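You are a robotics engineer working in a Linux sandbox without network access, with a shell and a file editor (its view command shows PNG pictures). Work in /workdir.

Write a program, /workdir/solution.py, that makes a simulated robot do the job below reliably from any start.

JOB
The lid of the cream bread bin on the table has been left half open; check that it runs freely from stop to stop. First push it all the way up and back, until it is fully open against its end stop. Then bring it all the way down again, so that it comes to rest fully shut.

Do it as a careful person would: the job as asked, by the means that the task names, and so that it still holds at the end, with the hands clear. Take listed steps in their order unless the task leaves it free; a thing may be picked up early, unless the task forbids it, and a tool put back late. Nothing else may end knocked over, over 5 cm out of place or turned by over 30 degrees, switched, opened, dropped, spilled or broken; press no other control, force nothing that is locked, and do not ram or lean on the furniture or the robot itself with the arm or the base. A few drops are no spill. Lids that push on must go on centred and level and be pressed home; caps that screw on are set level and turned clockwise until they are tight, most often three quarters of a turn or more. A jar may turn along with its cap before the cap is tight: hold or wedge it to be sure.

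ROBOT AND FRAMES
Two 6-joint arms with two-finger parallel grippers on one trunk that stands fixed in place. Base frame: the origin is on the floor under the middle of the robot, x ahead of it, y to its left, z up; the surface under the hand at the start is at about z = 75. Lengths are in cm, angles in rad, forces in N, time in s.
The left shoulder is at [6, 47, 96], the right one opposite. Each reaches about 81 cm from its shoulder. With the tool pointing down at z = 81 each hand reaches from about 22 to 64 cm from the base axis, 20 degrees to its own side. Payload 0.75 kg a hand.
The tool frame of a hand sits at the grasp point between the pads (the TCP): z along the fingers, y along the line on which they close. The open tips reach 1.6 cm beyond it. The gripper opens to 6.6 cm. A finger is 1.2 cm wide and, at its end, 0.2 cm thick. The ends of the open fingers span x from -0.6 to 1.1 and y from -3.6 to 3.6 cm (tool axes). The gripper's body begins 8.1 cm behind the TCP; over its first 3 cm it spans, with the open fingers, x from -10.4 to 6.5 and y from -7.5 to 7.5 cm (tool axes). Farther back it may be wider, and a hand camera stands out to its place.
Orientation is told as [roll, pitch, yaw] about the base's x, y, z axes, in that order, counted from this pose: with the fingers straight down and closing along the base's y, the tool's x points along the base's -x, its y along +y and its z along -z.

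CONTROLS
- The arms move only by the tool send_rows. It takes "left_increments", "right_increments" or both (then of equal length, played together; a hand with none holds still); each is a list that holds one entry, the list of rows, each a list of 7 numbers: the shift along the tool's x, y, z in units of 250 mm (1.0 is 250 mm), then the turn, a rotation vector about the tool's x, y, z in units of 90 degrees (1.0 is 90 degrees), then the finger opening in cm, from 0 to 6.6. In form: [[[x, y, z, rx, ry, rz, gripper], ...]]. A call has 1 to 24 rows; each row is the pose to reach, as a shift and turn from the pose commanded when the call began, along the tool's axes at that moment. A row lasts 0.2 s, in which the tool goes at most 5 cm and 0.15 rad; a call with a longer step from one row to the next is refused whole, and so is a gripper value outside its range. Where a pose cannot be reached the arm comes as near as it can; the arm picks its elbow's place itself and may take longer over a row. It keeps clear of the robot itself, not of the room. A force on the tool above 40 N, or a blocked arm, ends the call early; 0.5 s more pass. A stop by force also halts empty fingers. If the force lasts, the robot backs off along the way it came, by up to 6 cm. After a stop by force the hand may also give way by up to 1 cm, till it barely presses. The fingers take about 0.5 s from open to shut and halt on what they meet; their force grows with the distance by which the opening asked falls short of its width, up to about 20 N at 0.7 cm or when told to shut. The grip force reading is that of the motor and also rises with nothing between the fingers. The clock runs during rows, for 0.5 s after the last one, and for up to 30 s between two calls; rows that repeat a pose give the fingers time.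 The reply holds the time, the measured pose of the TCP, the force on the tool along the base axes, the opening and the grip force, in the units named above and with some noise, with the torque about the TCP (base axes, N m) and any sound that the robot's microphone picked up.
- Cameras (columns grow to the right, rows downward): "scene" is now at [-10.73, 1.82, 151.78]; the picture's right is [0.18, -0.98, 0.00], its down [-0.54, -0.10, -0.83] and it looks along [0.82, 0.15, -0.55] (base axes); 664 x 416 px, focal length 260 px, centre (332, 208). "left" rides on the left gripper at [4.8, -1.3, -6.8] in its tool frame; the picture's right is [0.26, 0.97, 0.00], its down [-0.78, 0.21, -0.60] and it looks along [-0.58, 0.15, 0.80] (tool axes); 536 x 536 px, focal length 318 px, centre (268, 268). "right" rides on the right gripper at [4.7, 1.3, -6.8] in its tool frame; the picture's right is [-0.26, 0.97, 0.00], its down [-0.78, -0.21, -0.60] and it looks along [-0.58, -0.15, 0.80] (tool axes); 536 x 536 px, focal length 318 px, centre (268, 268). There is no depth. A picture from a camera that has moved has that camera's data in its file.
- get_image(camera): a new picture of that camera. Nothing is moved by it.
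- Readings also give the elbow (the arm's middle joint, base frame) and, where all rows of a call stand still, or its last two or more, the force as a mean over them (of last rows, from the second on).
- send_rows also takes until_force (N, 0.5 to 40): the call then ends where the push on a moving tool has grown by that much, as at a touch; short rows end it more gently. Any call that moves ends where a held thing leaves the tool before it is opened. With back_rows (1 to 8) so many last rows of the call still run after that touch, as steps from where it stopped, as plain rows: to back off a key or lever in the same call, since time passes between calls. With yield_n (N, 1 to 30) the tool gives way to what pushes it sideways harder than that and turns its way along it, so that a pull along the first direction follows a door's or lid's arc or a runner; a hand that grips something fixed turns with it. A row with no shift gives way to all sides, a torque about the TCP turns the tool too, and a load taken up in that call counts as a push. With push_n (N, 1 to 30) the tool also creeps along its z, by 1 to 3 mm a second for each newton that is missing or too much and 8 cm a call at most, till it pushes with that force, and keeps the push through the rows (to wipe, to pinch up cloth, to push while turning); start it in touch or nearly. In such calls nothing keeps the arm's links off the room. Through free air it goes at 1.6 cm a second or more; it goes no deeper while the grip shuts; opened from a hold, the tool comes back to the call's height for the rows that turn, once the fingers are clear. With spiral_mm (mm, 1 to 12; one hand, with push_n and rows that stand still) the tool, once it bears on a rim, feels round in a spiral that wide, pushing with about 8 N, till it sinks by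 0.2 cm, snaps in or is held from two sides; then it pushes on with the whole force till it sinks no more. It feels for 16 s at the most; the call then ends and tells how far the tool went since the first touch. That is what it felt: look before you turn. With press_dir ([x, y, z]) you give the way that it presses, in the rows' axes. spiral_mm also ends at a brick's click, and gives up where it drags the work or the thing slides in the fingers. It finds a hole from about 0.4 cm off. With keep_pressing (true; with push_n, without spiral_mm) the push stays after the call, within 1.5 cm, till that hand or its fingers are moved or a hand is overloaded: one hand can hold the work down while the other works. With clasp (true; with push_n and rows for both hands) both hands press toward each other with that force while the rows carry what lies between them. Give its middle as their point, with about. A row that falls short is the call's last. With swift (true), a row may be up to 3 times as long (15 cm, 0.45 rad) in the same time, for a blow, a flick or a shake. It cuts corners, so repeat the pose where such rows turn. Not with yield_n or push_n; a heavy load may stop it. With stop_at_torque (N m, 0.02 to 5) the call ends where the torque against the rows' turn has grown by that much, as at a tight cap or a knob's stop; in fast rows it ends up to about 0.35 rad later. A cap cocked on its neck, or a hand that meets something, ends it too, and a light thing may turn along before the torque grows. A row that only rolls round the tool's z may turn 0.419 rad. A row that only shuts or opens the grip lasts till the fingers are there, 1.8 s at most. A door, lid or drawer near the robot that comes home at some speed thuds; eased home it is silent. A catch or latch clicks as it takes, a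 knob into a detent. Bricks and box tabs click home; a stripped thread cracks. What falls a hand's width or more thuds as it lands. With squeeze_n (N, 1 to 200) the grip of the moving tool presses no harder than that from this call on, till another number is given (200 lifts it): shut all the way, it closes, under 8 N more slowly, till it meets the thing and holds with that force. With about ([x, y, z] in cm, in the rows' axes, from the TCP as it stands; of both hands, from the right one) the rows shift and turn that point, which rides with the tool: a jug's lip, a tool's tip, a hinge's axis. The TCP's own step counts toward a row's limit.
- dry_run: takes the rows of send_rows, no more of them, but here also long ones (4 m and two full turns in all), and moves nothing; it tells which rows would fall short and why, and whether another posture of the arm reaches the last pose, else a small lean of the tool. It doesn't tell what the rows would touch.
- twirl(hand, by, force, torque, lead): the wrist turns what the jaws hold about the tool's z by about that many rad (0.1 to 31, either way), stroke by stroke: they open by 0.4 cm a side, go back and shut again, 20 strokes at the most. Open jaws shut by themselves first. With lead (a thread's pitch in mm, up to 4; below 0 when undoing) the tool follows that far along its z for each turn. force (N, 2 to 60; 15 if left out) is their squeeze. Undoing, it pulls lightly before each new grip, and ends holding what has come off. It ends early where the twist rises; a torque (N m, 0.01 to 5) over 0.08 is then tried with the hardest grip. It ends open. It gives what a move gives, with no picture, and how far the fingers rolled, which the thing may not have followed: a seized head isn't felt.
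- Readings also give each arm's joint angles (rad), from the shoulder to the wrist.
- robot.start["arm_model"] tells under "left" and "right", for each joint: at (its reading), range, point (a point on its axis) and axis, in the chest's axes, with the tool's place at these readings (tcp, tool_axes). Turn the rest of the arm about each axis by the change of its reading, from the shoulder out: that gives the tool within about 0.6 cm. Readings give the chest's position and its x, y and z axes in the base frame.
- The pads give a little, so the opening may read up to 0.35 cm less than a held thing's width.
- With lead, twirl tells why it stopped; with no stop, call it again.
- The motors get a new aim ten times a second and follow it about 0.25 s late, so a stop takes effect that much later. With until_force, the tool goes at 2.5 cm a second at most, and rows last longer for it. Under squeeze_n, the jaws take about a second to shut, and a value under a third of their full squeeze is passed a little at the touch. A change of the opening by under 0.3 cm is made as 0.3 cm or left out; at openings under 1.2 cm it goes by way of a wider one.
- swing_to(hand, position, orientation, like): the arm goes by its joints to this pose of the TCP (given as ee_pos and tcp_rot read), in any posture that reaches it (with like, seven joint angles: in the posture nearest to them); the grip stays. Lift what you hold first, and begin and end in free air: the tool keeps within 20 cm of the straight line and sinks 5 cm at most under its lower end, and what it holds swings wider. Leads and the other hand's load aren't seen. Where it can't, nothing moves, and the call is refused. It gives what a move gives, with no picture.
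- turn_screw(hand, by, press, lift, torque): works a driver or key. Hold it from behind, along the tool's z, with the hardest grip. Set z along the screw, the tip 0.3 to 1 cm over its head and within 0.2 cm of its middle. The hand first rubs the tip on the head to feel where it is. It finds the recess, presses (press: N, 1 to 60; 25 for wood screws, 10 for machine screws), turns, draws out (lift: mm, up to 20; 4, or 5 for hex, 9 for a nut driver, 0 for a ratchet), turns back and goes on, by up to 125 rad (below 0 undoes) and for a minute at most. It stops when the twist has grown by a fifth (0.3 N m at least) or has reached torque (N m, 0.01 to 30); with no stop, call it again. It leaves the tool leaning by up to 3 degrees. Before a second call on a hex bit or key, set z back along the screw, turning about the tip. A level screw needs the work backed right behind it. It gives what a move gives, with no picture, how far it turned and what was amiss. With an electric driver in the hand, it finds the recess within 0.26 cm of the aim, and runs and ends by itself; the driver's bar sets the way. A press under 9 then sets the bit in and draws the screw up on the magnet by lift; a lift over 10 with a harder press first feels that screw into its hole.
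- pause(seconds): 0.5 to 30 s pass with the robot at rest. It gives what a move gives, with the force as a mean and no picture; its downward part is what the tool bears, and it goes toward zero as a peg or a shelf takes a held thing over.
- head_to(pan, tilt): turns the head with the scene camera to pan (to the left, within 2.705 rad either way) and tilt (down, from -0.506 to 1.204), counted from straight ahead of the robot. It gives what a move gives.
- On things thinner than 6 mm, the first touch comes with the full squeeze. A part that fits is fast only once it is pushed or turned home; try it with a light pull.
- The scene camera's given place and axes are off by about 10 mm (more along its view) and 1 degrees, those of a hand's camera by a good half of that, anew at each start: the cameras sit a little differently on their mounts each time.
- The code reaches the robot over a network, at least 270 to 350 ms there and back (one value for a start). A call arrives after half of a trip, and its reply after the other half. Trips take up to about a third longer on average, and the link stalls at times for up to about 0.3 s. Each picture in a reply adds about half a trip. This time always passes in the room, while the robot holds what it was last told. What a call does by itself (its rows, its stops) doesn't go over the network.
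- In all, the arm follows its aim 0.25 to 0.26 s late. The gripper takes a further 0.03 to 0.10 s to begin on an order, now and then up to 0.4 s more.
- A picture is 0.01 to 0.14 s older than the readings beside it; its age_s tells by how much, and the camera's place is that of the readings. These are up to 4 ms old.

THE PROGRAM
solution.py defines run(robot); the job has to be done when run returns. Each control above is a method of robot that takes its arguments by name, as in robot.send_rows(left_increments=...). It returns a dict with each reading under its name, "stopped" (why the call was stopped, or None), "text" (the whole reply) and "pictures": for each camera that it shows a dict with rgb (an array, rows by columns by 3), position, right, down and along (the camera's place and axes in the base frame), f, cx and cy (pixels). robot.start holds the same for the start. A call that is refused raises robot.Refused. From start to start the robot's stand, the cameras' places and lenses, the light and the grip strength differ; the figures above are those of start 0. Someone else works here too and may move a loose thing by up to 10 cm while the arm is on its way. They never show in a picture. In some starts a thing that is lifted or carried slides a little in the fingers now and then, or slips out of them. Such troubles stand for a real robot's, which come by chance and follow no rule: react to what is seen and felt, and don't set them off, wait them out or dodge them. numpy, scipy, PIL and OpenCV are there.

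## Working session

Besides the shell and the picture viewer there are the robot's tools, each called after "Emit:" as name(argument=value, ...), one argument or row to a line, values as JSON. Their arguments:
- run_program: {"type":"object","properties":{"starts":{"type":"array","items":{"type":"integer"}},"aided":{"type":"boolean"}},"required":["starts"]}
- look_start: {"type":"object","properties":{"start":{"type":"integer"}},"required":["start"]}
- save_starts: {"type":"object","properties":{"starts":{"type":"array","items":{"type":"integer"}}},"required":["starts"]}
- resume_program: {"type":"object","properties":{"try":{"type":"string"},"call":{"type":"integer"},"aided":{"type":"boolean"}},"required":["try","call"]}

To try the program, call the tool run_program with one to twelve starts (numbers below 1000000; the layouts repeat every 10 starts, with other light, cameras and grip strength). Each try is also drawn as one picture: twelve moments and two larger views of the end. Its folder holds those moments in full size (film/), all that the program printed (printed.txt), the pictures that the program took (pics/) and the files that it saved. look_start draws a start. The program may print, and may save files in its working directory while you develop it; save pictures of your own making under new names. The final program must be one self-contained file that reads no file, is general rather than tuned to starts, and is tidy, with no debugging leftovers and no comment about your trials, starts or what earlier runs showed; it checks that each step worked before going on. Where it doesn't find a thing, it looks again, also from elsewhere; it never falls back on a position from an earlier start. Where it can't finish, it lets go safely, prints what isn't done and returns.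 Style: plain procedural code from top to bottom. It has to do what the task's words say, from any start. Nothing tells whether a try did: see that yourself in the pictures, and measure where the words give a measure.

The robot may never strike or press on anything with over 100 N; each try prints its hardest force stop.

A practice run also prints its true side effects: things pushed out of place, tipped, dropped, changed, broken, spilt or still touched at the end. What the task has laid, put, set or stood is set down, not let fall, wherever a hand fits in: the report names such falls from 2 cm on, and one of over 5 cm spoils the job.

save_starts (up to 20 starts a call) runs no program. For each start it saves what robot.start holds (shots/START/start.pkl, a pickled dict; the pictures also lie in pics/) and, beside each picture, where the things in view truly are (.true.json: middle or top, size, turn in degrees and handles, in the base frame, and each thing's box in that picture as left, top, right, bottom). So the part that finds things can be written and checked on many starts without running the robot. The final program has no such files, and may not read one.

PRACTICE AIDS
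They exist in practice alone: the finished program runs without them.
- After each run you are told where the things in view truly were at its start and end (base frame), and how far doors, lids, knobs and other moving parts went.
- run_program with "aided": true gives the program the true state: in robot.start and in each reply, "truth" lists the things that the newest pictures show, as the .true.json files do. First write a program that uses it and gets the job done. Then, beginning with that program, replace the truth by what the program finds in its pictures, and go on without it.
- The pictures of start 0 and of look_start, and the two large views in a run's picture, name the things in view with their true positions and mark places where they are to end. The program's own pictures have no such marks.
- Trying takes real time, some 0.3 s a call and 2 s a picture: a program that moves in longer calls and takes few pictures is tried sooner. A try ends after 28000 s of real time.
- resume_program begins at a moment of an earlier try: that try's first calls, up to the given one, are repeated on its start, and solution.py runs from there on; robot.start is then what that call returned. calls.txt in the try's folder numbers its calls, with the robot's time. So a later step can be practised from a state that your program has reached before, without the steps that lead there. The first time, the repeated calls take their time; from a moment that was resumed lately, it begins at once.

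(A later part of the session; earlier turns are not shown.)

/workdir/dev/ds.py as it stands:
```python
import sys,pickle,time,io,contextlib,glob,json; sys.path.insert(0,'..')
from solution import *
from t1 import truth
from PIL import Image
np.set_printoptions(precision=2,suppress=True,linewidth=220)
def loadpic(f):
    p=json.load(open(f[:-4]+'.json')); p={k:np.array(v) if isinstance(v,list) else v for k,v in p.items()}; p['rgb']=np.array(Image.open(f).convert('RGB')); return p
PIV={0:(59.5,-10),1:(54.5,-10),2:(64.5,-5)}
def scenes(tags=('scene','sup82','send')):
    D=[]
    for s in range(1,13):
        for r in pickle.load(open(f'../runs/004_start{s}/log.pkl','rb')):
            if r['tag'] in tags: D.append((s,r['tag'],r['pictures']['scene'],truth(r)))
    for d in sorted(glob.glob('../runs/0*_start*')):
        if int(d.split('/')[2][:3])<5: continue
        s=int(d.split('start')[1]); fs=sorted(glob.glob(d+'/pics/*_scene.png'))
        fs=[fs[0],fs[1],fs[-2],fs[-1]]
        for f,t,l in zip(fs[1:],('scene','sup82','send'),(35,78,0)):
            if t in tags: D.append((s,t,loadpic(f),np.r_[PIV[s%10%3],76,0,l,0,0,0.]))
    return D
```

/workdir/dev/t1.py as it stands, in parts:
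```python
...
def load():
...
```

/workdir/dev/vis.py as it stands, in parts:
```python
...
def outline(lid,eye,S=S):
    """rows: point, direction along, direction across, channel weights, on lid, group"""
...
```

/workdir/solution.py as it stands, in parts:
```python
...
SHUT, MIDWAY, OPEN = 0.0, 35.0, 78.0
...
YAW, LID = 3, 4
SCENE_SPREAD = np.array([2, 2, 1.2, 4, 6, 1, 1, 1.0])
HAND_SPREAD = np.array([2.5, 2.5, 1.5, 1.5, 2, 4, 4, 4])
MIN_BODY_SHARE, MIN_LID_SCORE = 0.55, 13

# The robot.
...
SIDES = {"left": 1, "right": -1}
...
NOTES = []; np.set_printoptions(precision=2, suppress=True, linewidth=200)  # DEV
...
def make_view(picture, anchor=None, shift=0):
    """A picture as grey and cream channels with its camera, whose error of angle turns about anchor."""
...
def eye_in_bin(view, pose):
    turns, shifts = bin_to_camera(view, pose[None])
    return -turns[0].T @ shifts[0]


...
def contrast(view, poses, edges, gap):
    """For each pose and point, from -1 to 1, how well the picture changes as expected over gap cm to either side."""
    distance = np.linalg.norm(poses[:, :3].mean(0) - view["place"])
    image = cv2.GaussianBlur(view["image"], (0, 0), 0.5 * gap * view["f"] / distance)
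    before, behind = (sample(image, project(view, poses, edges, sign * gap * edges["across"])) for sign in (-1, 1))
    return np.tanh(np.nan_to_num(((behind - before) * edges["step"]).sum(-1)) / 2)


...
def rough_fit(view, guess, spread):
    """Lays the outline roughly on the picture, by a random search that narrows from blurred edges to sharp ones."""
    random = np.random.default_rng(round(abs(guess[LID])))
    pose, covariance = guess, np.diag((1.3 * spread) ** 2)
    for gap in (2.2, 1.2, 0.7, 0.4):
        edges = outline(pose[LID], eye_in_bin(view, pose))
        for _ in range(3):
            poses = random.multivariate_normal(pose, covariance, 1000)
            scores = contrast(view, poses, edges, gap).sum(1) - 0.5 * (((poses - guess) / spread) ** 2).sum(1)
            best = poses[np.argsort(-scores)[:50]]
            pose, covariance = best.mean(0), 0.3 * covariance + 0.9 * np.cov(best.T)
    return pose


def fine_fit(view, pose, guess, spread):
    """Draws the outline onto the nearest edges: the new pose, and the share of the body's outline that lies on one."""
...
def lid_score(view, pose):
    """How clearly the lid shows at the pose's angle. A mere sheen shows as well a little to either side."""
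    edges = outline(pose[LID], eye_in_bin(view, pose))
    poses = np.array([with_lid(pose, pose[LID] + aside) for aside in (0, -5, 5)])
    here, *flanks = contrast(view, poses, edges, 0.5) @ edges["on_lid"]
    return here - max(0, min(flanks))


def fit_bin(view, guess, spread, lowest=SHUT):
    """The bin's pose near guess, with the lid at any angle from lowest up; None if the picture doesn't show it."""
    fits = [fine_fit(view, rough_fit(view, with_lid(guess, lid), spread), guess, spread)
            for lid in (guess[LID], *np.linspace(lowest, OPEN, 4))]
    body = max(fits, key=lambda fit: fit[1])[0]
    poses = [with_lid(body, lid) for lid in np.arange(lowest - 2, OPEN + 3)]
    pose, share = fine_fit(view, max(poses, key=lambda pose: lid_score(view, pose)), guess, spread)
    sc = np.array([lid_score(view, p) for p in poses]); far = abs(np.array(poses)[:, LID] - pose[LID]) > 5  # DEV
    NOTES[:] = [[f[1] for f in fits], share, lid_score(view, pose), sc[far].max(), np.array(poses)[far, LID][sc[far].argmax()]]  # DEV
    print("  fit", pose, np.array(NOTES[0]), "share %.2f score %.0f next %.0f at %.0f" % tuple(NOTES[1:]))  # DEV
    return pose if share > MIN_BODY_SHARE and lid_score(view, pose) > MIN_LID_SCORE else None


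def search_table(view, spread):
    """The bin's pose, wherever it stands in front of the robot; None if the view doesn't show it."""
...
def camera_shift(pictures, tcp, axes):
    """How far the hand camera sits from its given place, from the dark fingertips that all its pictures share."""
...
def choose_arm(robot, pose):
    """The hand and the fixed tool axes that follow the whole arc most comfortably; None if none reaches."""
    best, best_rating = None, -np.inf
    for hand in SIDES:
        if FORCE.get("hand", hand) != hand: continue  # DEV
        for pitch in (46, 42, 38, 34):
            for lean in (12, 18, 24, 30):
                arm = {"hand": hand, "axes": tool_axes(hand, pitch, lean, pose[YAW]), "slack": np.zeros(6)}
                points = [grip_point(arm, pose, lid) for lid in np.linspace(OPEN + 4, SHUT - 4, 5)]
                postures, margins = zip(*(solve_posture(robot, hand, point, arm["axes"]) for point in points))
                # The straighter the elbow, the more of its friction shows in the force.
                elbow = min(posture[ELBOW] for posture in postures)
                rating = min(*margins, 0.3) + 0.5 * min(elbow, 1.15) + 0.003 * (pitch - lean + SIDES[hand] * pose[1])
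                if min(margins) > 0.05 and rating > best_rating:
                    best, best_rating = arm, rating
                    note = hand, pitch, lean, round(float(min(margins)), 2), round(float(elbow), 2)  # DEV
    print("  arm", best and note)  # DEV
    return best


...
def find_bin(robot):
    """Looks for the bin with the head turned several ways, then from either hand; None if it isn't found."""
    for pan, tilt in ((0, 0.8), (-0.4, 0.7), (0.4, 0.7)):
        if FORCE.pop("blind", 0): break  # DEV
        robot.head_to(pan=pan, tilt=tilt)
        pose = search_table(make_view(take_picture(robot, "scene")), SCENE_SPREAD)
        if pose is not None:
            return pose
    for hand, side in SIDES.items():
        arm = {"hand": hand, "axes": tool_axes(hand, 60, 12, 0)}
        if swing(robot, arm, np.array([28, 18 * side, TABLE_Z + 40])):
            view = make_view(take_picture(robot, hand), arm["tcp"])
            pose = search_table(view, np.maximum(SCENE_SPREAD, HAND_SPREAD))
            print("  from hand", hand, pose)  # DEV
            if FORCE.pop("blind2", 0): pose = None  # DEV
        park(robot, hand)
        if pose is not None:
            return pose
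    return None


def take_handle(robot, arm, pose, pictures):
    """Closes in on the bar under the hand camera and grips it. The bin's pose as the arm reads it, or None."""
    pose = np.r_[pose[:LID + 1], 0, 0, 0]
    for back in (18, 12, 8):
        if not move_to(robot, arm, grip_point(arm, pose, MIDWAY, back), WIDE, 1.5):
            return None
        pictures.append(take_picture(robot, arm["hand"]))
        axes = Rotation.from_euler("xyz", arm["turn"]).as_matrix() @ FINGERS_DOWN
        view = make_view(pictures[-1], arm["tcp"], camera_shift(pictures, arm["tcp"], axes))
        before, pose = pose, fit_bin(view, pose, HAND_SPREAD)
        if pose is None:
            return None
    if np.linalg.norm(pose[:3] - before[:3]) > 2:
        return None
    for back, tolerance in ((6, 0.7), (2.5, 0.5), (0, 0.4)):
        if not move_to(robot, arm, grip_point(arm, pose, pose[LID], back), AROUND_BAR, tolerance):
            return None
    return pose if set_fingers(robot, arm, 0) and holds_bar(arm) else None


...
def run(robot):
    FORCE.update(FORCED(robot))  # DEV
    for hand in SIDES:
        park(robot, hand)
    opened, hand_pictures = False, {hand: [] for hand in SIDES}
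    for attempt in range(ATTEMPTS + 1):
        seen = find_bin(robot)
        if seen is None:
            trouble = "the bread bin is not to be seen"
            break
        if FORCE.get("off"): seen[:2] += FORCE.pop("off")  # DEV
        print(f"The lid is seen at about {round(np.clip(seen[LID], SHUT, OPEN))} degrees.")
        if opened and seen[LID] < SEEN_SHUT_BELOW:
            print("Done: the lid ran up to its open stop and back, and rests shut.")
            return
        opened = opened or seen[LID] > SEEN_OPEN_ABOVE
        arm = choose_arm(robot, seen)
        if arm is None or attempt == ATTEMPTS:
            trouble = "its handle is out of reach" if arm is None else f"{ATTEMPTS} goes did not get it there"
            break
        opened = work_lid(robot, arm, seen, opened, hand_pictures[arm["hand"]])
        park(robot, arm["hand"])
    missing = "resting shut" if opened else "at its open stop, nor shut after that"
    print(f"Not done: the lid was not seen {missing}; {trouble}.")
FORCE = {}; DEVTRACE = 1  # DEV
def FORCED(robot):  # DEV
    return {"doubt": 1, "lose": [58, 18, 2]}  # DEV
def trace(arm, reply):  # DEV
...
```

```bash
cd /workdir && python dev/sm.py 009
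```

```text
===== 009_start34
 fit [55.71 -8.29 75.68 0.17 34.64 -0.25 -0.14 0.2 ] [0.87 0.84 0.87 0.85 0.85] share 0.87 score 60 next 13 at 69 | true 
The lid is seen at about 35 degrees. | true 
 arm ('right', 46, 12, 0.53, 1.27) | true 
 fit [ 55. -11.39 75. 0.41 34.99 1.64 -2.63 1.82] [0.81 0.4 0.81 0.08 0.83] share 0.81 score 53 next 21 at 78 | true 35.0
 fit [ 55.14 -11.71 75.32 0.43 35.06 1.13 -2.45 2. ] [0.91 0.38 0.91 0.14 0.89] share 0.91 score 62 next 28 at 71 | true 35.0
 fit [ 55.25 -11.81 75.33 0.41 35.16 0.95 -2.01 2.26] [0.85 0.78 0.85 0.13 0.86] share 0.85 score 64 next 19 at 68 | true 35.0
 fit [55.7 -8.35 75.7 0.15 78.19 -0.33 -0.14 0.22] [0.62 0.38 0.71 0.71 0.71] share 0.71 score 25 next 4 at 61 | true 78.0
 fit [55.65 -8.31 75.71 0.09 78.12 -0.27 -0.12 0.21] [0.76 0.74 0.76 0.86 0.86] share 0.86 score 37 next 14 at 31 | true 78.0
The lid is seen at about 78 degrees. | true 
 arm ('right', 46, 12, 0.53, 1.27) | true 
 fit [ 55.01 -11.27 75.15 0.33 78.18 1.97 -2.84 1.62] [0.81 0.4 0.08 0.06 0.81] share 0.81 score 21 next 16 at 58 | true 78.0
 fit [ 55.09 -11.56 75.23 0.32 54.52 1.21 -2.31 2.03] [0.88 0.33 0.79 0.03 0.88] share 0.83 score 15 next 15 at 79 | true 78.0
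 fit [ 55.3 -11.71 75.49 0.29 65.41 1.12 -2.26 2.37] [0.13 0.21 0.17 0.12 0.8 ] share 0.77 score 17 next 17 at 79 | true 78.0
 fit [55.65 -8.31 75.71 0.15 78.13 -0.29 -0.12 0.21] [0.75 0.73 0.75 0.86 0.86] share 0.86 score 37 next 14 at 31 | true 78.0
The lid is seen at about 78 degrees. | true 
 arm ('right', 46, 12, 0.53, 1.27) | true 
 fit [ 54.96 -11.17 75.13 0.36 78.23 2.04 -2.77 1.71] [0.83 0.45 0.24 0.07 0.83] share 0.81 score 20 next 16 at 58 | true 78.0
 fit [ 55.08 -11.55 75.28 0.37 54.58 1.22 -2.36 2.05] [0.86 0.5 0.77 0.01 0.86] share 0.81 score 14 next 16 at 79 | true 78.0
 fit [ 55.19 -11.51 75.53 0.31 78.15 1.38 -2.08 2.44] [0.1 0.21 0.11 0.05 0.74] share 0.74 score 18 next 16 at 65 | true 78.0
 fit [55.62 -8.29 75.64 0.13 57.41 -0.25 -0.09 0.2 ] [0.87 0.8 0.87 0.87 0.86] share 0.87 score 35 next 13 at 32 | true 57.5
The lid is seen at about 57 degrees. | true 
 arm ('right', 46, 12, 0.53, 1.27) | true 
 fit [ 55.07 -11.38 75.17 0.4 57.74 1.81 -2.86 1.63] [0.85 0.19 0.05 0.14 0.84] share 0.85 score 32 next 24 at 20 | true 57.5
 fit [ 55.15 -11.67 75.37 0.39 57.56 1.16 -2.56 2.03] [0.8 0.06 0.08 0.12 0.73] share 0.80 score 33 next 25 at 71 | true 57.5
 fit [ 55.26 -11.69 75.39 0.35 57.72 1.08 -2.02 2.36] [0.8 0.05 0.68 0.15 0.73] share 0.81 score 28 next 25 at 66 | true 57.5
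 fit [55.35 -8.41 75.37 0.47 -0.81 -0.26 -0.04 0.22] [0.82 0.84 0.83 0.8 0.8 ] share 0.84 score 27 next 15 at 72 | true -0.0
The lid is seen at about 0 degrees. | true 
Done: the lid ran up to its open stop and back, and rests shut. | true 
push 72.8:14.5 73.9:14.6 75.0:14.1 76.0:13.6 76.6:14.6 77.9:13.1 78.4:19.2 6.0:6.7 4.8:6.3 3.9:5.9 2.8:6.0 2.2:5.2 1.7:9.6 1.8:17.8
maxgap 0.61 w 0.0
pivot ('[54.5, -10.0, 76.0]', '-90.0', '0') ('[54.2, -10.1, 76.0]', '-90.0', '0') maxz 76.0 tilt {'0'}
===== 009_start36
 fit [60.39 -9.99 73.77 -1.65 34.79 -0.56 -0.68 0.25] [0.78 0.76 0.78 0.78 0.76] share 0.78 score 53 next 10 at 11 | true 
The lid is seen at about 35 degrees. | true 
 arm ('right', 42, 12, 0.49, 1.19) | true 
  shift [ 2.78  0.06 -2.16] 0.9
 fit [ 59.03 -10.03 76.94 -1.52 35.42 1.14 1.92 -1.12] [0.97 0.9 0.97 0.4 0.96] share 0.97 score 62 next 24 at 71 | true 35.0
  shift [ 2.5   0.16 -1.88] 0.75
 fit [59.05 -9.94 76.97 -1.53 35.32 1.37 1.66 -1.12] [0.94 0.87 0.94 0.12 0.92] share 0.93 score 61 next 25 at 71 | true 35.0
  shift [ 2.51 -0.89 -0.01] 1.63
 fit [59. -9.81 76.91 -1.52 35.39 1.36 1.78 -1.31] [0.9 0.83 0.9 0.15 0.88] share 0.90 score 61 next 15 at -2 | true 35.0
 fit [ 60.43 -10.07 73.72 -1.78 78.11 -0.62 -0.69 0.28] [0.62 0.69 0.69 0.69 0.69] share 0.69 score 22 next 4 at 61 | true 78.0
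 fit [60.1 -9.99 73.85 -1.61 77.77 -0.59 -0.59 0.25] [0.7 0.67 0.69 0.77 0.77] share 0.77 score 34 next 11 at 40 | true 77.9
The lid is seen at about 78 degrees. | true 
 arm ('right', 46, 12, 0.48, 1.14) | true 
  shift [ 2.56 -0.92 -0.03] 1.76
 fit [ 59.07 -10.01 76.85 -1.49 78.37 1.51 1.82 -1.05] [0.68 0.44 0.47 0.64 0.92] share 0.92 score 18 next 15 at 55 | true 77.9
 fit [ 59.82 -10.65 76.27 -1.41 78.28 1.79 1.54 -0.82] [0.9 0.56 0.81 0.08 0.9 ] share 0.90 score 19 next 16 at 56 | true 77.9
 fit [ 59.73 -10.21 76.12 -1.44 78.41 2.09 1.81 -1.01] [0.78 0.49 0.13 0.16 0.78] share 0.79 score 16 next 13 at 54 | true 77.9
 fit [ 60.22 -10. 73.8 -1.64 57.79 -0.59 -0.62 0.25] [0.78 0.72 0.78 0.78 0.78] share 0.78 score 36 next 13 at 44 | true 57.8
The lid is seen at about 58 degrees. | true 
 arm ('right', 46, 12, 0.48, 1.14) | true 
 fit [ 59.9 -10.54 76. -1.44 58.5 1.57 2.07 -0.85] [0.88 0.74 0.77 0.23 0.6 ] share 0.88 score 30 next 19 at 19 | true 57.8
 fit [ 59.96 -10.52 76.17 -1.42 58.2 1.77 1.53 -0.98] [0.89 0.26 0.77 0.27 0.85] share 0.88 score 35 next 20 at 21 | true 57.8
 fit [ 59.83 -10.34 76.16 -1.43 58.31 1.86 1.56 -1.1 ] [0.45 0.68 0.68 0.3 0.65] share 0.82 score 26 next 17 at 67 | true 57.8
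 fit [ 60.31 -10. 73.69 -1.55 16.04 -0.56 -0.64 0.25] [0.8 0.8 0.8 0.76 0.76] share 0.80 score 42 next 8 at 73 | true 16.3
The lid is seen at about 16 degrees. | true 
 arm ('right', 46, 12, 0.48, 1.13) | true 
 fit [ 59.93 -10.86 76.01 -1.26 16.84 1.39 1.92 -1.12] [0.95 0.93 0.95 0.23 0.94] share 0.95 score 53 next 29 at 74 | true 16.3
 fit [ 59.85 -10.66 76.08 -1.29 16.84 1.62 1.71 -1.13] [0.94 0.93 0.94 0.29 0.93] share 0.94 score 57 next 26 at 73 | true 16.3
 fit [ 59.82 -10.41 75.93 -1.32 17.03 1.68 1.88 -1.19] [0.81 0.17 0.08 0.18 0.81] share 0.84 score 48 next 17 at 65 | true 16.3
 fit [ 60.24 -10.04 73.67 -1.4 -0.63 -0.63 -0.66 0.25] [0.75 0.78 0.76 0.73 0.71] share 0.78 score 23 next 9 at 80 | true -0.0
The lid is seen at about 0 degrees. | true 
Done: the lid ran up to its open stop and back, and rests shut. | true 
push 73.4:15.6 74.5:15.5 75.3:15.3 76.4:15.1 77.3:15.6 78.4:17.7 78.8:21.9 5.0:4.9 4.2:4.1
maxgap 0.46 w 0.46
pivot ('[59.5, -10.0, 76.0]', '-90.0', '0') ('[59.4, -10.0, 76.0]', '-90.0', '0') maxz 76.1 tilt {'0', '1'}
===== 009_start38
 fit [64.56 -5.88 76.55 1.33 34.95 0.51 0.21 -0.1 ] [0.98 0.93 0.98 0.98 0.98] share 0.98 score 63 next 14 at -2 | true 
The lid is seen at about 35 degrees. | true 
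 arm ('right', 34, 18, 0.35, 0.92) | true 
  shift [-3.35 -0.46  2.52] 4.34
 fit [64.6 -4.43 75.67 1.33 35.05 2.46 0.88 -1.83] [0.9 0.83 0.9 0.45 0.25] share 0.90 score 65 next 24 at 15 | true 35.0
 fit [63.86 -4.22 75.85 1.27 35.32 2.59 1.04 -1.82] [0.75 0.15 0.76 0.34 0.72] share 0.75 score 64 next 18 at 16 | true 35.0
 fit [63.9 -4.22 75.75 1.27 35.41 2.64 1.11 -1.82] [0.67 0.13 0.4 0.27 0.64] share 0.67 score 63 next 11 at 14 | true 35.0
 fit [64.42 -5.83 76.59 1.35 77.9 0.56 0.22 -0.11] [0.61 0.68 0.71 0.71 0.71] share 0.71 score 18 next 10 at 60 | true 78.0
 fit [64.38 -5.88 76.52 1.44 77.64 0.5 0.29 -0.1 ] [0.86 0.83 0.86 0.99 0.99] share 0.99 score 38 next 11 at 60 | true 77.8
The lid is seen at about 78 degrees. | true 
 arm ('right', 34, 18, 0.35, 0.93) | true 
 fit [63.92 -4.15 75.94 1.36 77.67 2.51 0.99 -1.77] [0.86 0.71 0.14 0.11 0.86] share 0.86 score 24 next 19 at 15 | true 77.8
 fit [63.87 -4.31 76.33 1.34 76.55 2.75 0.22 -1.5 ] [0.68 0.16 0.11 0.13 0.68] share 0.68 score 26 next 13 at 10 | true 77.8
 fit [64.04 -4.34 76.29 1.34 76.27 2.71 0.15 -1.45] [0.64 0.19 0.05 0.07 0.65] share 0.64 score 26 next 12 at 11 | true 77.8
 fit [64.35 -5.93 76.48 1.46 56.67 0.43 0.32 -0.08] [0.98 0.89 0.98 0.98 0.98] share 0.98 score 44 next 13 at 43 | true 56.6
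The lid is seen at about 57 degrees. | true 
 arm ('right', 34, 18, 0.35, 0.94) | true 
 fit [63.93 -4.33 76.04 1.41 56.58 2.42 0.76 -1.82] [0.85 0.09 0.09 0.06 0.21] share 0.85 score 39 next 16 at 14 | true 56.6
 fit [63.78 -4.04 75.55 1.36 57.42 2.51 1.48 -1.81] [0.76 0.12 0.09 0.32 0.46] share 0.77 score 31 next 15 at 12 | true 56.6
 fit [62.58 -1.93 72.78 1.08 64.9 2.4 7.09 -2.12] [0.51 0.09 0.08 0.06 0.52] share 0.50 score 14 next 13 at 73 | true 56.6
 fit [64.37 -5.92 76.48 1.46 56.67 0.44 0.31 -0.09] [0.98 0.89 0.98 0.98 0.98] share 0.98 score 44 next 13 at 43 | true 56.6
The lid is seen at about 57 degrees. | true 
 arm ('right', 34, 18, 0.35, 0.93) | true 
 fit [63.87 -4.18 75.88 1.37 56.72 2.44 0.97 -1.74] [0.87 0.1 0.08 0.08 0.21] share 0.87 score 39 next 17 at 14 | true 56.6
 fit [63.76 -4.18 75.44 1.39 57.65 2.38 1.68 -1.96] [0.72 0.13 0.09 0.31 0.04] share 0.72 score 29 next 16 at 11 | true 56.6
 fit [62.47 -1.82 72.68 1.06 65.23 2.47 7.47 -2.13] [0.5 0.11 0.09 0.07 0.56] share 0.58 score 14 next 13 at 72 | true 56.6
 fit [64.39 -5.92 76.49 1.44 56.66 0.44 0.31 -0.09] [0.98 0.89 0.98 0.98 0.98] share 0.98 score 44 next 13 at 43 | true 56.6
The lid is seen at about 57 degrees. | true 
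 arm ('right', 34, 18, 0.35, 0.93) | true 
 fit [63.92 -4.23 76.1 1.37 56.63 2.46 0.82 -1.74] [0.87 0.06 0.11 0.03 0.2 ] share 0.87 score 40 next 20 at 14 | true 56.6
 fit [63.76 -4.07 75.6 1.35 57.4 2.47 1.45 -1.85] [0.77 0.12 0.07 0.27 0.04] share 0.78 score 30 next 15 at 17 | true 56.6
 fit [63.04 -4.76 74.98 1.37 59.06 2.85 4.19 -1.56] [0.42 0.1 0.08 0.04 0.4 ] share 0.52 score 33 next 14 at 13 | true 56.6
 fit [64.37 -5.93 76.49 1.45 56.66 0.44 0.31 -0.09] [0.98 0.89 0.98 0.98 0.98] share 0.98 score 44 next 13 at 43 | true 56.6
The lid is seen at about 57 degrees. | true 
 arm ('right', 34, 18, 0.35, 0.93) | true 
Not done: the lid was not seen resting shut; 5 goes did not get it there. | true 
push 73.5:21.3 74.2:20.9 75.2:21.1 76.2:21.0 77.5:21.9 78.5:22.4 79.4:20.0 80.3:30.8
maxgap 0.3 w 0.43
pivot ('[64.5, -5.0, 76.0]', '-90.0', '0') ('[64.5, -5.0, 76.0]', '-90.0', '0') maxz 76.1 tilt {'0'}
```

```bash
cd /workdir/dev && cat > c1.py <<'E'
from ds import *
import solution as S, cv2
from scipy.spatial.transform import Rotation
ims=[]
def tool(pic):
    # tool axes from the camera's nominal mount (right hand)
    M=np.array([[-0.26,0.97,0],[-0.78,-0.21,-0.6],[-0.58,-0.15,0.8]]); C=np.array([pic['right'],pic['down'],pic['along']])
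    u,_,v=np.linalg.svd(C.T@M); A=u@v
    return pic['position']-A@[4.7,1.3,-6.8],A
for d in sorted(glob.glob('../runs/00[5-9]_start*')):
    fs=sorted(glob.glob(d+'/pics/*_right.png'))[:5]; P=[loadpic(f) for f in fs]; out=[]
    for first in (1,0):
        for n in (3,4,5):
            with contextlib.redirect_stdout(io.StringIO()) as o: S.camera_shift(P[first:n],*tool(P[n-1]))
            out.append(o.getvalue().split()[-1] if o.getvalue() else '-')
        out.append('|')
    print(d[8:],*out)
    if d[8:] in('009_start36','009_start38'): ims.append(np.hstack([P[0]['rgb'],P[1]['rgb'],P[4]['rgb'],np.max([p['rgb'] for p in P],0)]))
Image.fromarray(np.vstack(ims)).resize((1600,800)).save('m1.png')
E
python c1.py
```

```text
005_start20 0.1 0.1 0.1 | 0.1 0.1 0.1 |
005_start21 1.45 0.09 0.12 | 0.09 0.09 0.12 |
005_start22 0.08 0.07 0.07 | 0.08 0.08 0.08 |
006_start20 0.1 0.1 0.1 | 0.1 0.1 0.1 |
006_start21 1.54 0.09 0.08 | 0.09 0.09 0.08 |
006_start22 0.08 0.07 0.07 | 0.08 0.08 0.08 |
006_start23 2.68 0.05 0.05 | 0.05 0.05 0.05 |
006_start24 1.3 0.01 0.0 | 0.01 0.01 0.0 |
006_start25 4.49 0.01 0.01 | 0.01 0.01 0.01 |
007_start30 2.32 0.1 0.1 | 0.1 0.12 0.12 |
007_start31 0.56 0.0 0.02 | 0.0 0.0 0.03 |
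007_start32 0.01 0.01 0.01 | 0.03 0.03 0.02 |
007_start33 0.07 0.07 0.06 | 0.07 0.07 0.06 |
007_start34 0.16 0.1 0.09 | 0.1 0.1 0.1 |
007_start35 0.07 0.07 0.07 | 0.05 0.05 0.07 |
008_start34 0.11 0.1 0.12 | 0.1 0.1 0.1 |
008_start36 0.26 0.07 0.04 | 0.52 0.52 0.01 |
008_start38 4.37 0.08 0.08 | 0.08 0.08 0.08 |
009_start34 0.11 0.1 0.09 | 0.1 0.1 0.1 |
009_start36 0.88 0.74 1.63 | 0.63 0.63 0.01 |
009_start38 4.34 0.08 0.08 | 0.08 0.08 0.08 |
```

View /workdir/dev/m1.png

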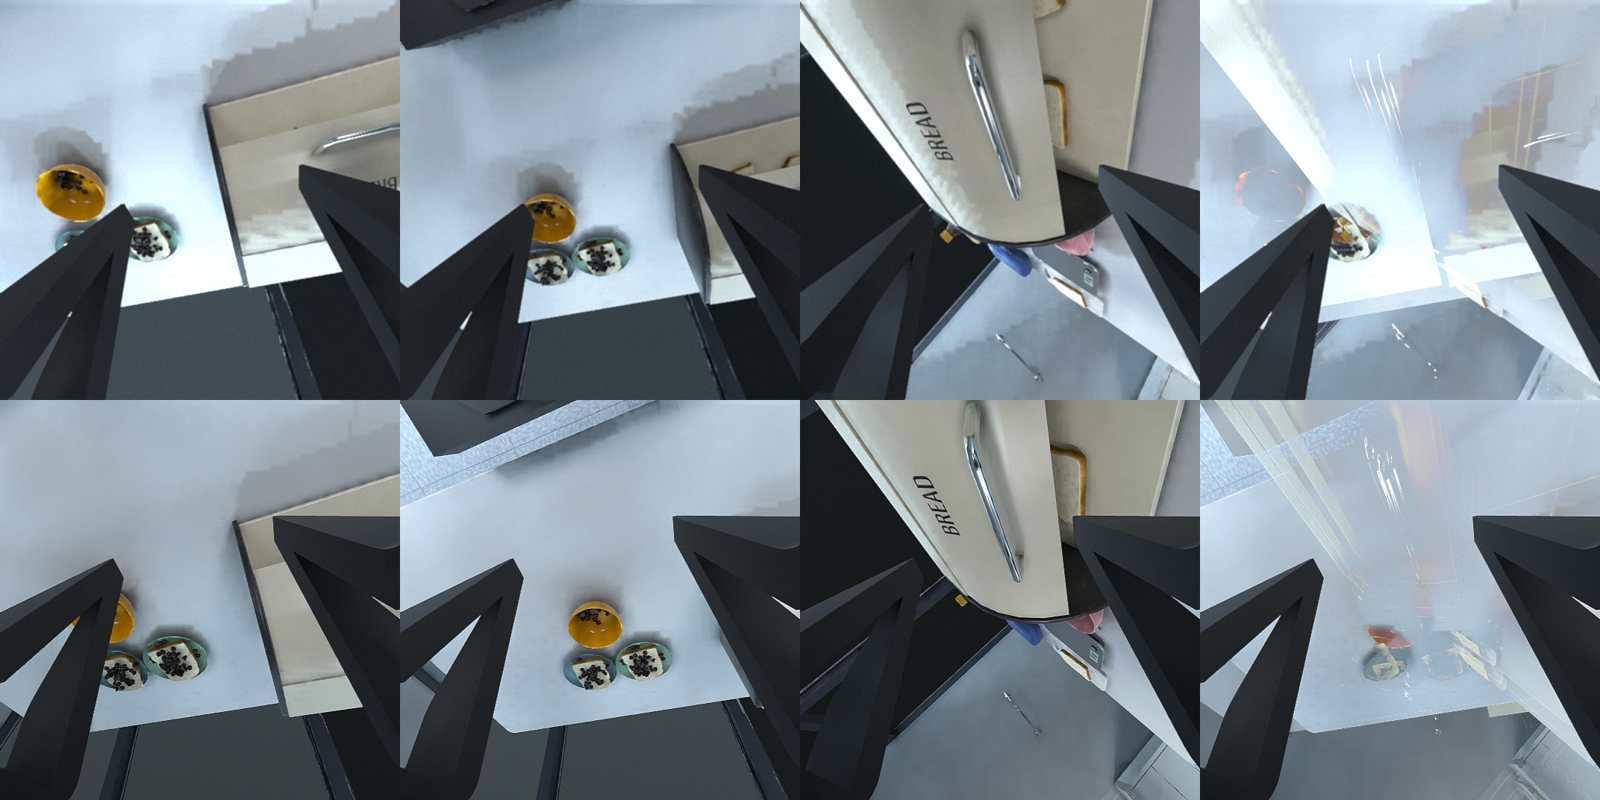

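```bash
cd /workdir && python - <<'E'
s=open('solution.py').read()
def rep(a,b):
    global s
    assert s.count(a)==1,(s.count(a),a)
    s=s.replace(a,b)
rep('''    random = np.random.default_rng(round(abs(guess[LID])))\n''','')
rep("poses = random.multivariate_normal","poses = RANDOM.multivariate_normal")
rep("MIN_BODY_SHARE, MIN_LID_SCORE = 0.55, 13\n","MIN_BODY_SHARE, MIN_LID_SCORE = 0.55, 12\nRANDOM = np.random.default_rng(0)\n")
rep('''def fit_bin(view, guess, spread, lowest=SHUT):
    """The bin's pose near guess, with the lid at any angle from lowest up; None if the picture doesn't show it."""''','''def fit_bin(view, guess, spread, lowest=SHUT, highest=OPEN):
    """The bin's pose near guess, with the lid between two angles; None if the picture doesn't show it so."""''')
rep("for lid in (guess[LID], *np.linspace(lowest, OPEN, 4))]","for lid in np.linspace(lowest, highest, 5)]")
rep("np.arange(lowest - 2, OPEN + 3)]","np.arange(lowest - 2, highest + 3)]")
rep("far = abs(np.array(poses)[:, LID] - pose[LID]) > 5  # DEV","far = abs(np.array(poses)[:, LID] - pose[LID]) > (5 if highest - lowest > 10 else 2)  # DEV")
rep('''def take_handle(robot, arm, pose, pictures):''','''def take_handle(robot, arm, seen, pictures):''')
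rep('''    pose = np.r_[pose[:LID + 1], 0, 0, 0]
    for back in (18, 12, 8):
''','''    pose = np.r_[seen[:LID + 1], 0, 0, 0]
    for back, spread in ((18, HAND_SPREAD), (13, HAND_SPREAD / 2), (10, HAND_SPREAD / 2)):
''')
rep("fit_bin(view, pose, HAND_SPREAD)","fit_bin(view, pose, spread, seen[LID] - 2, seen[LID] + 2)")
rep("{hand: [] for hand in SIDES}",'{hand: [robot.start["pictures"][hand]] for hand in SIDES}')
open('solution.py','w').write(s)
E
cd dev && cat > p12.py <<'E'
from ds import *
import solution as S, cv2
from multiprocessing import Pool
cv2.setNumThreads(1)
def tool(pic):
    M=np.array([[-0.26,0.97,0],[-0.78,-0.21,-0.6],[-0.58,-0.15,0.8]]); C=np.array([pic['right'],pic['down'],pic['along']])
    u,_,v=np.linalg.svd(C.T@M); A=u@v
    return pic['position']-A@[4.7,1.3,-6.8],A
def f(d):
    fs=sorted(glob.glob(d+'/pics/*_right.png')+glob.glob(d+'/pics/*_scene.png')); out=[d]
    P=[loadpic(fs[0])]
    for i,fn in enumerate(fs[2:-1],2):
        if 'scene' in fn and 'right' in fs[i+1]:
            with contextlib.redirect_stdout(io.StringIO()):
                seen=search_table(make_view(loadpic(fn)),SCENE_SPREAD); pose=np.r_[seen[:5],0,0,0]
                P.append(loadpic(fs[i+1]))
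                for k,g in enumerate(fs[i+2:i+5]):
                    if 'right' not in g: break
                    P.append(loadpic(g)); tcp,A=tool(P[-1])
                    pose=fit_bin(make_view(P[-1],tcp,camera_shift(P,tcp,A)),pose,HAND_SPREAD/(2 if k else 1),seen[4]-2,seen[4]+2)
                    out.append('  %.1f %d %s %s %s'%(seen[4],k,pose,np.array(S.NOTES[0]),np.array(S.NOTES[1:3])))
                    if pose is None: break
    return '\n'.join(out)
if __name__=='__main__':
    with Pool(2) as P:
        for r in P.map(f,sorted(glob.glob(sys.argv[1])),1): print(r)
E
OMP_NUM_THREADS=1 python p12.py '../runs/009*'
```

```text
../runs/009_start34
  34.6 0 [ 55.1  -11.43  74.97   0.41  35.03   1.65  -2.59   1.84] [0.81 0.81 0.81 0.81 0.81] [ 0.81 52.57]
  34.6 1 [ 55.33 -11.76  75.3    0.44  35.04   1.15  -2.46   2.04] [0.91 0.91 0.91 0.91 0.91] [ 0.91 61.57]
  34.6 2 [ 55.45 -11.87  75.32   0.42  35.09   0.95  -2.07   2.28] [0.85 0.85 0.85 0.85 0.85] [ 0.85 63.51]
  78.1 0 [ 55.19 -11.34  75.13   0.34  78.2    1.97  -2.83   1.64] [0.81 0.81 0.82 0.52 0.49] [ 0.81 20.69]
  78.1 1 [ 55.25 -11.57  75.16   0.32  78.47   1.33  -2.22   2.04] [0.89 0.89 0.88 0.88 0.88] [ 0.88 14.73]
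  78.1 2 [ 55.38 -11.57  75.27   0.28  78.53   1.36  -1.85   2.37] [0.78 0.81 0.81 0.82 0.82] [ 0.81 16.64]
  78.1 0 [ 55.15 -11.23  75.11   0.37  78.24   2.05  -2.75   1.74] [0.81 0.82 0.83 0.82 0.45] [ 0.81 20.28]
  78.1 1 [ 55.26 -11.51  75.14   0.36  78.46   1.34  -2.26   2.07] [0.86 0.86 0.88 0.87 0.87] [ 0.87 15.22]
  78.1 2 [ 55.36 -11.53  75.27   0.32  78.49   1.38  -1.84   2.41] [0.64 0.74 0.75 0.76 0.77] [ 0.76 17.23]
  57.4 0 [ 55.18 -11.42  75.08   0.41  57.78   1.81  -2.82   1.64] [0.85 0.85 0.85 0.85 0.85] [ 0.85 32.24]
  57.4 1 [ 55.37 -11.66  75.29   0.39  57.58   1.18  -2.53   2.05] [0.81 0.81 0.81 0.8  0.8 ] [ 0.8  33.31]
  57.4 2 [ 55.52 -11.72  75.33   0.36  57.66   1.08  -2.08   2.36] [0.76 0.83 0.81 0.79 0.79] [ 0.83 27.19]
../runs/009_start36
  34.8 0 [ 59.02 -10.02  76.93  -1.52  35.45   1.14   1.94  -1.12] [0.97 0.97 0.97 0.97 0.97] [ 0.97 62.37]
  34.8 1 [59.03 -9.93 76.95 -1.53 35.38  1.37  1.73 -1.13] [0.93 0.93 0.93 0.93 0.94] [ 0.94 60.96]
  34.8 2 [ 60.16 -10.43  76.15  -1.45  35.43   1.46   1.8   -1.14] [0.88 0.89 0.89 0.9  0.91] [ 0.91 60.97]
  77.8 0 [ 58.4  -10.96  74.62  -1.37  80.13   1.74   6.49  -0.87] [0.67 0.66 0.66 0.66 0.66] [ 0.67 25.89]
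  77.8 1 [ 58.08 -10.98  74.73  -1.37  80.87   1.9    6.94  -0.9 ] [0.62 0.66 0.73 0.65 0.64] [ 0.59 26.41]
  77.8 2 [ 58.6  -10.35  74.87  -1.4   80.73   2.08   6.15  -1.1 ] [0.58 0.58 0.58 0.57 0.57] [ 0.57 25.31]
  57.8 0 [ 60.09 -10.59  75.94  -1.43  58.48   1.57   2.05  -0.83] [0.88 0.88 0.88 0.88 0.89] [ 0.88 29.95]
  57.8 1 [ 60.11 -10.5   76.01  -1.42  58.38   1.8    1.71  -0.97] [0.87 0.89 0.9  0.91 0.92] [ 0.9  34.61]
  57.8 2 [ 60.16 -10.44  76.07  -1.41  58.2    1.82   1.47  -1.1 ] [0.74 0.8  0.8  0.81 0.8 ] [ 0.79 25.45]
  16.0 0 [ 60.12 -10.84  75.96  -1.27  16.84   1.4    1.92  -1.11] [0.95 0.95 0.95 0.95 0.95] [ 0.95 53.26]
  16.0 1 [ 60.1  -10.72  75.97  -1.28  16.86   1.61   1.72  -1.13] [0.94 0.94 0.94 0.94 0.94] [ 0.94 56.92]
  16.0 2 [ 60.01 -10.52  75.88  -1.29  17.01   1.66   1.86  -1.2 ] [0.77 0.78 0.78 0.81 0.76] [ 0.84 47.84]
../runs/009_start38
  35.0 0 [64.16 -4.32 75.94  1.3  35.06  2.45  0.89 -1.88] [0.9 0.9 0.9 0.9 0.9] [ 0.9  65.18]
  35.0 1 [64.13 -4.24 75.78  1.27 35.26  2.58  0.98 -1.82] [0.76 0.76 0.74 0.75 0.73] [ 0.76 64.31]
  35.0 2 [64.16 -4.24 75.8   1.27 35.33  2.64  1.03 -1.81] [0.7  0.67 0.67 0.67 0.67] [ 0.67 63.23]
  77.6 0 [64.08 -4.18 75.93  1.37 77.6   2.51  0.95 -1.75] [0.86 0.86 0.86 0.86 0.86] [ 0.86 24.48]
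  77.6 1 [64.03 -4.01 75.97  1.32 77.88  2.98  0.94 -1.56] [0.68 0.68 0.68 0.68 0.69] [ 0.67 26.58]
  77.6 2 [64.21 -4.26 76.21  1.33 76.43  2.75  0.27 -1.35] [0.65 0.66 0.59 0.58 0.52] [ 0.65 25.4 ]
  56.7 0 [64.11 -4.39 76.03  1.43 56.56  2.42  0.73 -1.79] [0.85 0.85 0.85 0.85 0.85] [ 0.85 38.64]
  56.7 1 [64.05 -4.13 75.59  1.39 57.33  2.5   1.39 -1.82] [0.8  0.78 0.77 0.76 0.75] [ 0.77 30.85]
  56.7 2 [64.17 -4.05 75.88  1.38 57.54  2.94  0.83 -1.75] [0.62 0.65 0.61 0.66 0.66] [ 0.58 32.91]
  56.7 0 [64.08 -4.22 75.92  1.38 56.7   2.45  0.96 -1.71] [0.87 0.87 0.87 0.87 0.87] [ 0.87 39.08]
  56.7 1 [64.   -4.14 75.41  1.4  57.73  2.39  1.73 -1.93] [0.72 0.72 0.73 0.74 0.72] [ 0.7  28.65]
  56.7 2 [64.22 -4.3  76.16  1.37 56.22  2.92  0.26 -1.52] [0.63 0.67 0.61 0.64 0.64] [ 0.63 33.04]
  56.7 0 [64.1  -4.25 75.99  1.38 56.6   2.46  0.79 -1.72] [0.87 0.87 0.87 0.87 0.87] [ 0.87 39.54]
  56.7 1 [64.04 -4.08 75.55  1.37 57.34  2.48  1.39 -1.83] [0.8  0.8  0.77 0.77 0.75] [ 0.78 29.69]
  56.7 2 [64.19 -4.03 75.91  1.36 57.47  2.97  0.82 -1.77] [0.62 0.64 0.6  0.66 0.34] [ 0.6  33.19]
```

```bash
cd /workdir/dev && cat > p13.py <<'E'
from p12 import *
import os
def cases():
    C=[]
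    for d in sorted(glob.glob('../runs/009*')+glob.glob('../runs/007*')):
        fs=sorted(glob.glob(d+'/pics/*_right.png')+glob.glob(d+'/pics/*_scene.png')); P=[loadpic(f) for f in fs if 'right' in f]; n=0
        for i,fn in enumerate(fs[2:-2],2):
            if 'scene' in fn and 'right' in fs[i+1] and n<3:
                n+=1
                with contextlib.redirect_stdout(io.StringIO()):
                    seen=search_table(make_view(loadpic(fn)),SCENE_SPREAD); pic=loadpic(fs[i+2]); tcp,A=tool(pic)
                    C.append((d[8:],seen,make_view(pic,tcp,camera_shift(P+[pic],tcp,A))))
    return C
if not os.path.exists('c13.pkl'): pickle.dump(cases(),open('c13.pkl','wb'))
C=pickle.load(open('c13.pkl','rb'))
def rough(view,guess,spread,R,jit,cov,gaps):
    pose, covariance = R.normal(guess,jit*spread), np.diag((cov * spread) ** 2)
    for gap in gaps:
        edges = outline(pose[LID], eye_in_bin(view, pose))
        for _ in range(3):
            poses = R.multivariate_normal(pose, covariance, 1000)
            scores = contrast(view, poses, edges, gap).sum(1) - 0.5 * (((poses - guess) / spread) ** 2).sum(1)
            best = poses[np.argsort(-scores)[:50]]
            pose, covariance = best.mean(0), 0.3 * covariance + 0.9 * np.cov(best.T)
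    return pose
V=[(0,1.3,(2.2,1.2,.7,.4)),(0,1.0,(1.2,.7,.4)),(0,.8,(.7,.7,.4)),(.6,.7,(1.2,.7,.4))]
def g(i):
    name,seen,view=C[i]; guess=np.r_[seen[:5],0,0,0]; R=np.random.default_rng(i)
    sh=np.array([[fine_fit(view,rough(view,guess,HAND_SPREAD,R,*v),guess,HAND_SPREAD)[1] for _ in range(6)] for v in V])
    return name,round(seen[4]),round(sh.max(),2),(sh>sh.max()-.06).sum(1)
if __name__=='__main__':
    with Pool(2) as P:
        for r in P.map(g,range(len(C)),1): print(*r)
E
OMP_NUM_THREADS=1 python p13.py
```

```text
007_start30 35 0.92 [6 6 6 6]
007_start31 35 0.85 [6 6 6 6]
007_start32 35 0.91 [6 6 6 6]
007_start33 35 0.9 [6 6 6 6]
007_start34 35 0.82 [6 6 6 6]
007_start34 78 0.74 [6 6 6 5]
007_start34 78 0.71 [6 6 6 5]
007_start35 35 0.93 [6 6 6 6]
009_start34 35 0.81 [6 6 6 6]
009_start34 78 0.82 [6 0 2 0]
009_start34 78 0.83 [5 1 5 3]
009_start36 35 0.97 [6 6 6 6]
009_start36 78 0.92 [2 0 0 2]
009_start36 58 0.88 [6 6 6 6]
009_start38 35 0.9 [6 6 6 6]
009_start38 78 0.86 [6 0 0 6]
009_start38 57 0.85 [6 6 6 6]
```

```bash
cd /workdir && python - <<'E'
s=open('solution.py').read()
def rep(a,b):
    global s
    assert s.count(a)==1,(s.count(a),a)
    s=s.replace(a,b)
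rep("lowest=SHUT, highest=OPEN):","lowest=SHUT - 4, highest=OPEN + 4):")
rep("for lid in np.linspace(lowest, highest, 5)]","for lid in np.linspace(lowest, highest, 7)]")
rep("np.arange(lowest - 2, highest + 3)]","np.arange(lowest + 0.5, highest)]")
rep("(5 if highest - lowest > 10 else 2)","(5 if highest - lowest > 10 else -1)")
rep('''    return pose if share > MIN_BODY_SHARE and lid_score(view, pose) > MIN_LID_SCORE else None''',
'''    good = share > MIN_BODY_SHARE and lid_score(view, pose) > MIN_LID_SCORE and lowest < pose[LID] < highest
    return pose if good else None''')
rep('''    return {"doubt": 1, "lose": [58, 18, 2]}  # DEV''','''    k = round(robot.start["head pan, tilt"][0] * 1000) if "head pan, tilt" in robot.start else 0  # DEV
    x = [t for t in robot.start["truth"] if t["name"] == "bread bin lid"][0]["pivot"][0]  # DEV
    if x < 57: return {"hand": "left", "blind": 1, "lose": [8]}  # DEV
    if x < 62: return {"off": np.array([6., 6.]), "blind": 1, "blind2": 1, "lose": [10]}  # DEV
    return {"doubt": 1, "lose": [58, 10], "lean": 24}  # DEV''')
rep('''            for lean in (12, 18, 24, 30):
''','''            for lean in (12, 18, 24, 30):
                if FORCE.get("lean", lean) != lean: continue  # DEV
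''')
rep('''        if FORCE.pop("blind", 0): break  # DEV''','''        if FORCE.pop("blind", 0): robot.head_to(pan=pan, tilt=tilt); break  # DEV''')
open('solution.py','w').write(s)
E
```

```text
(no output)
```

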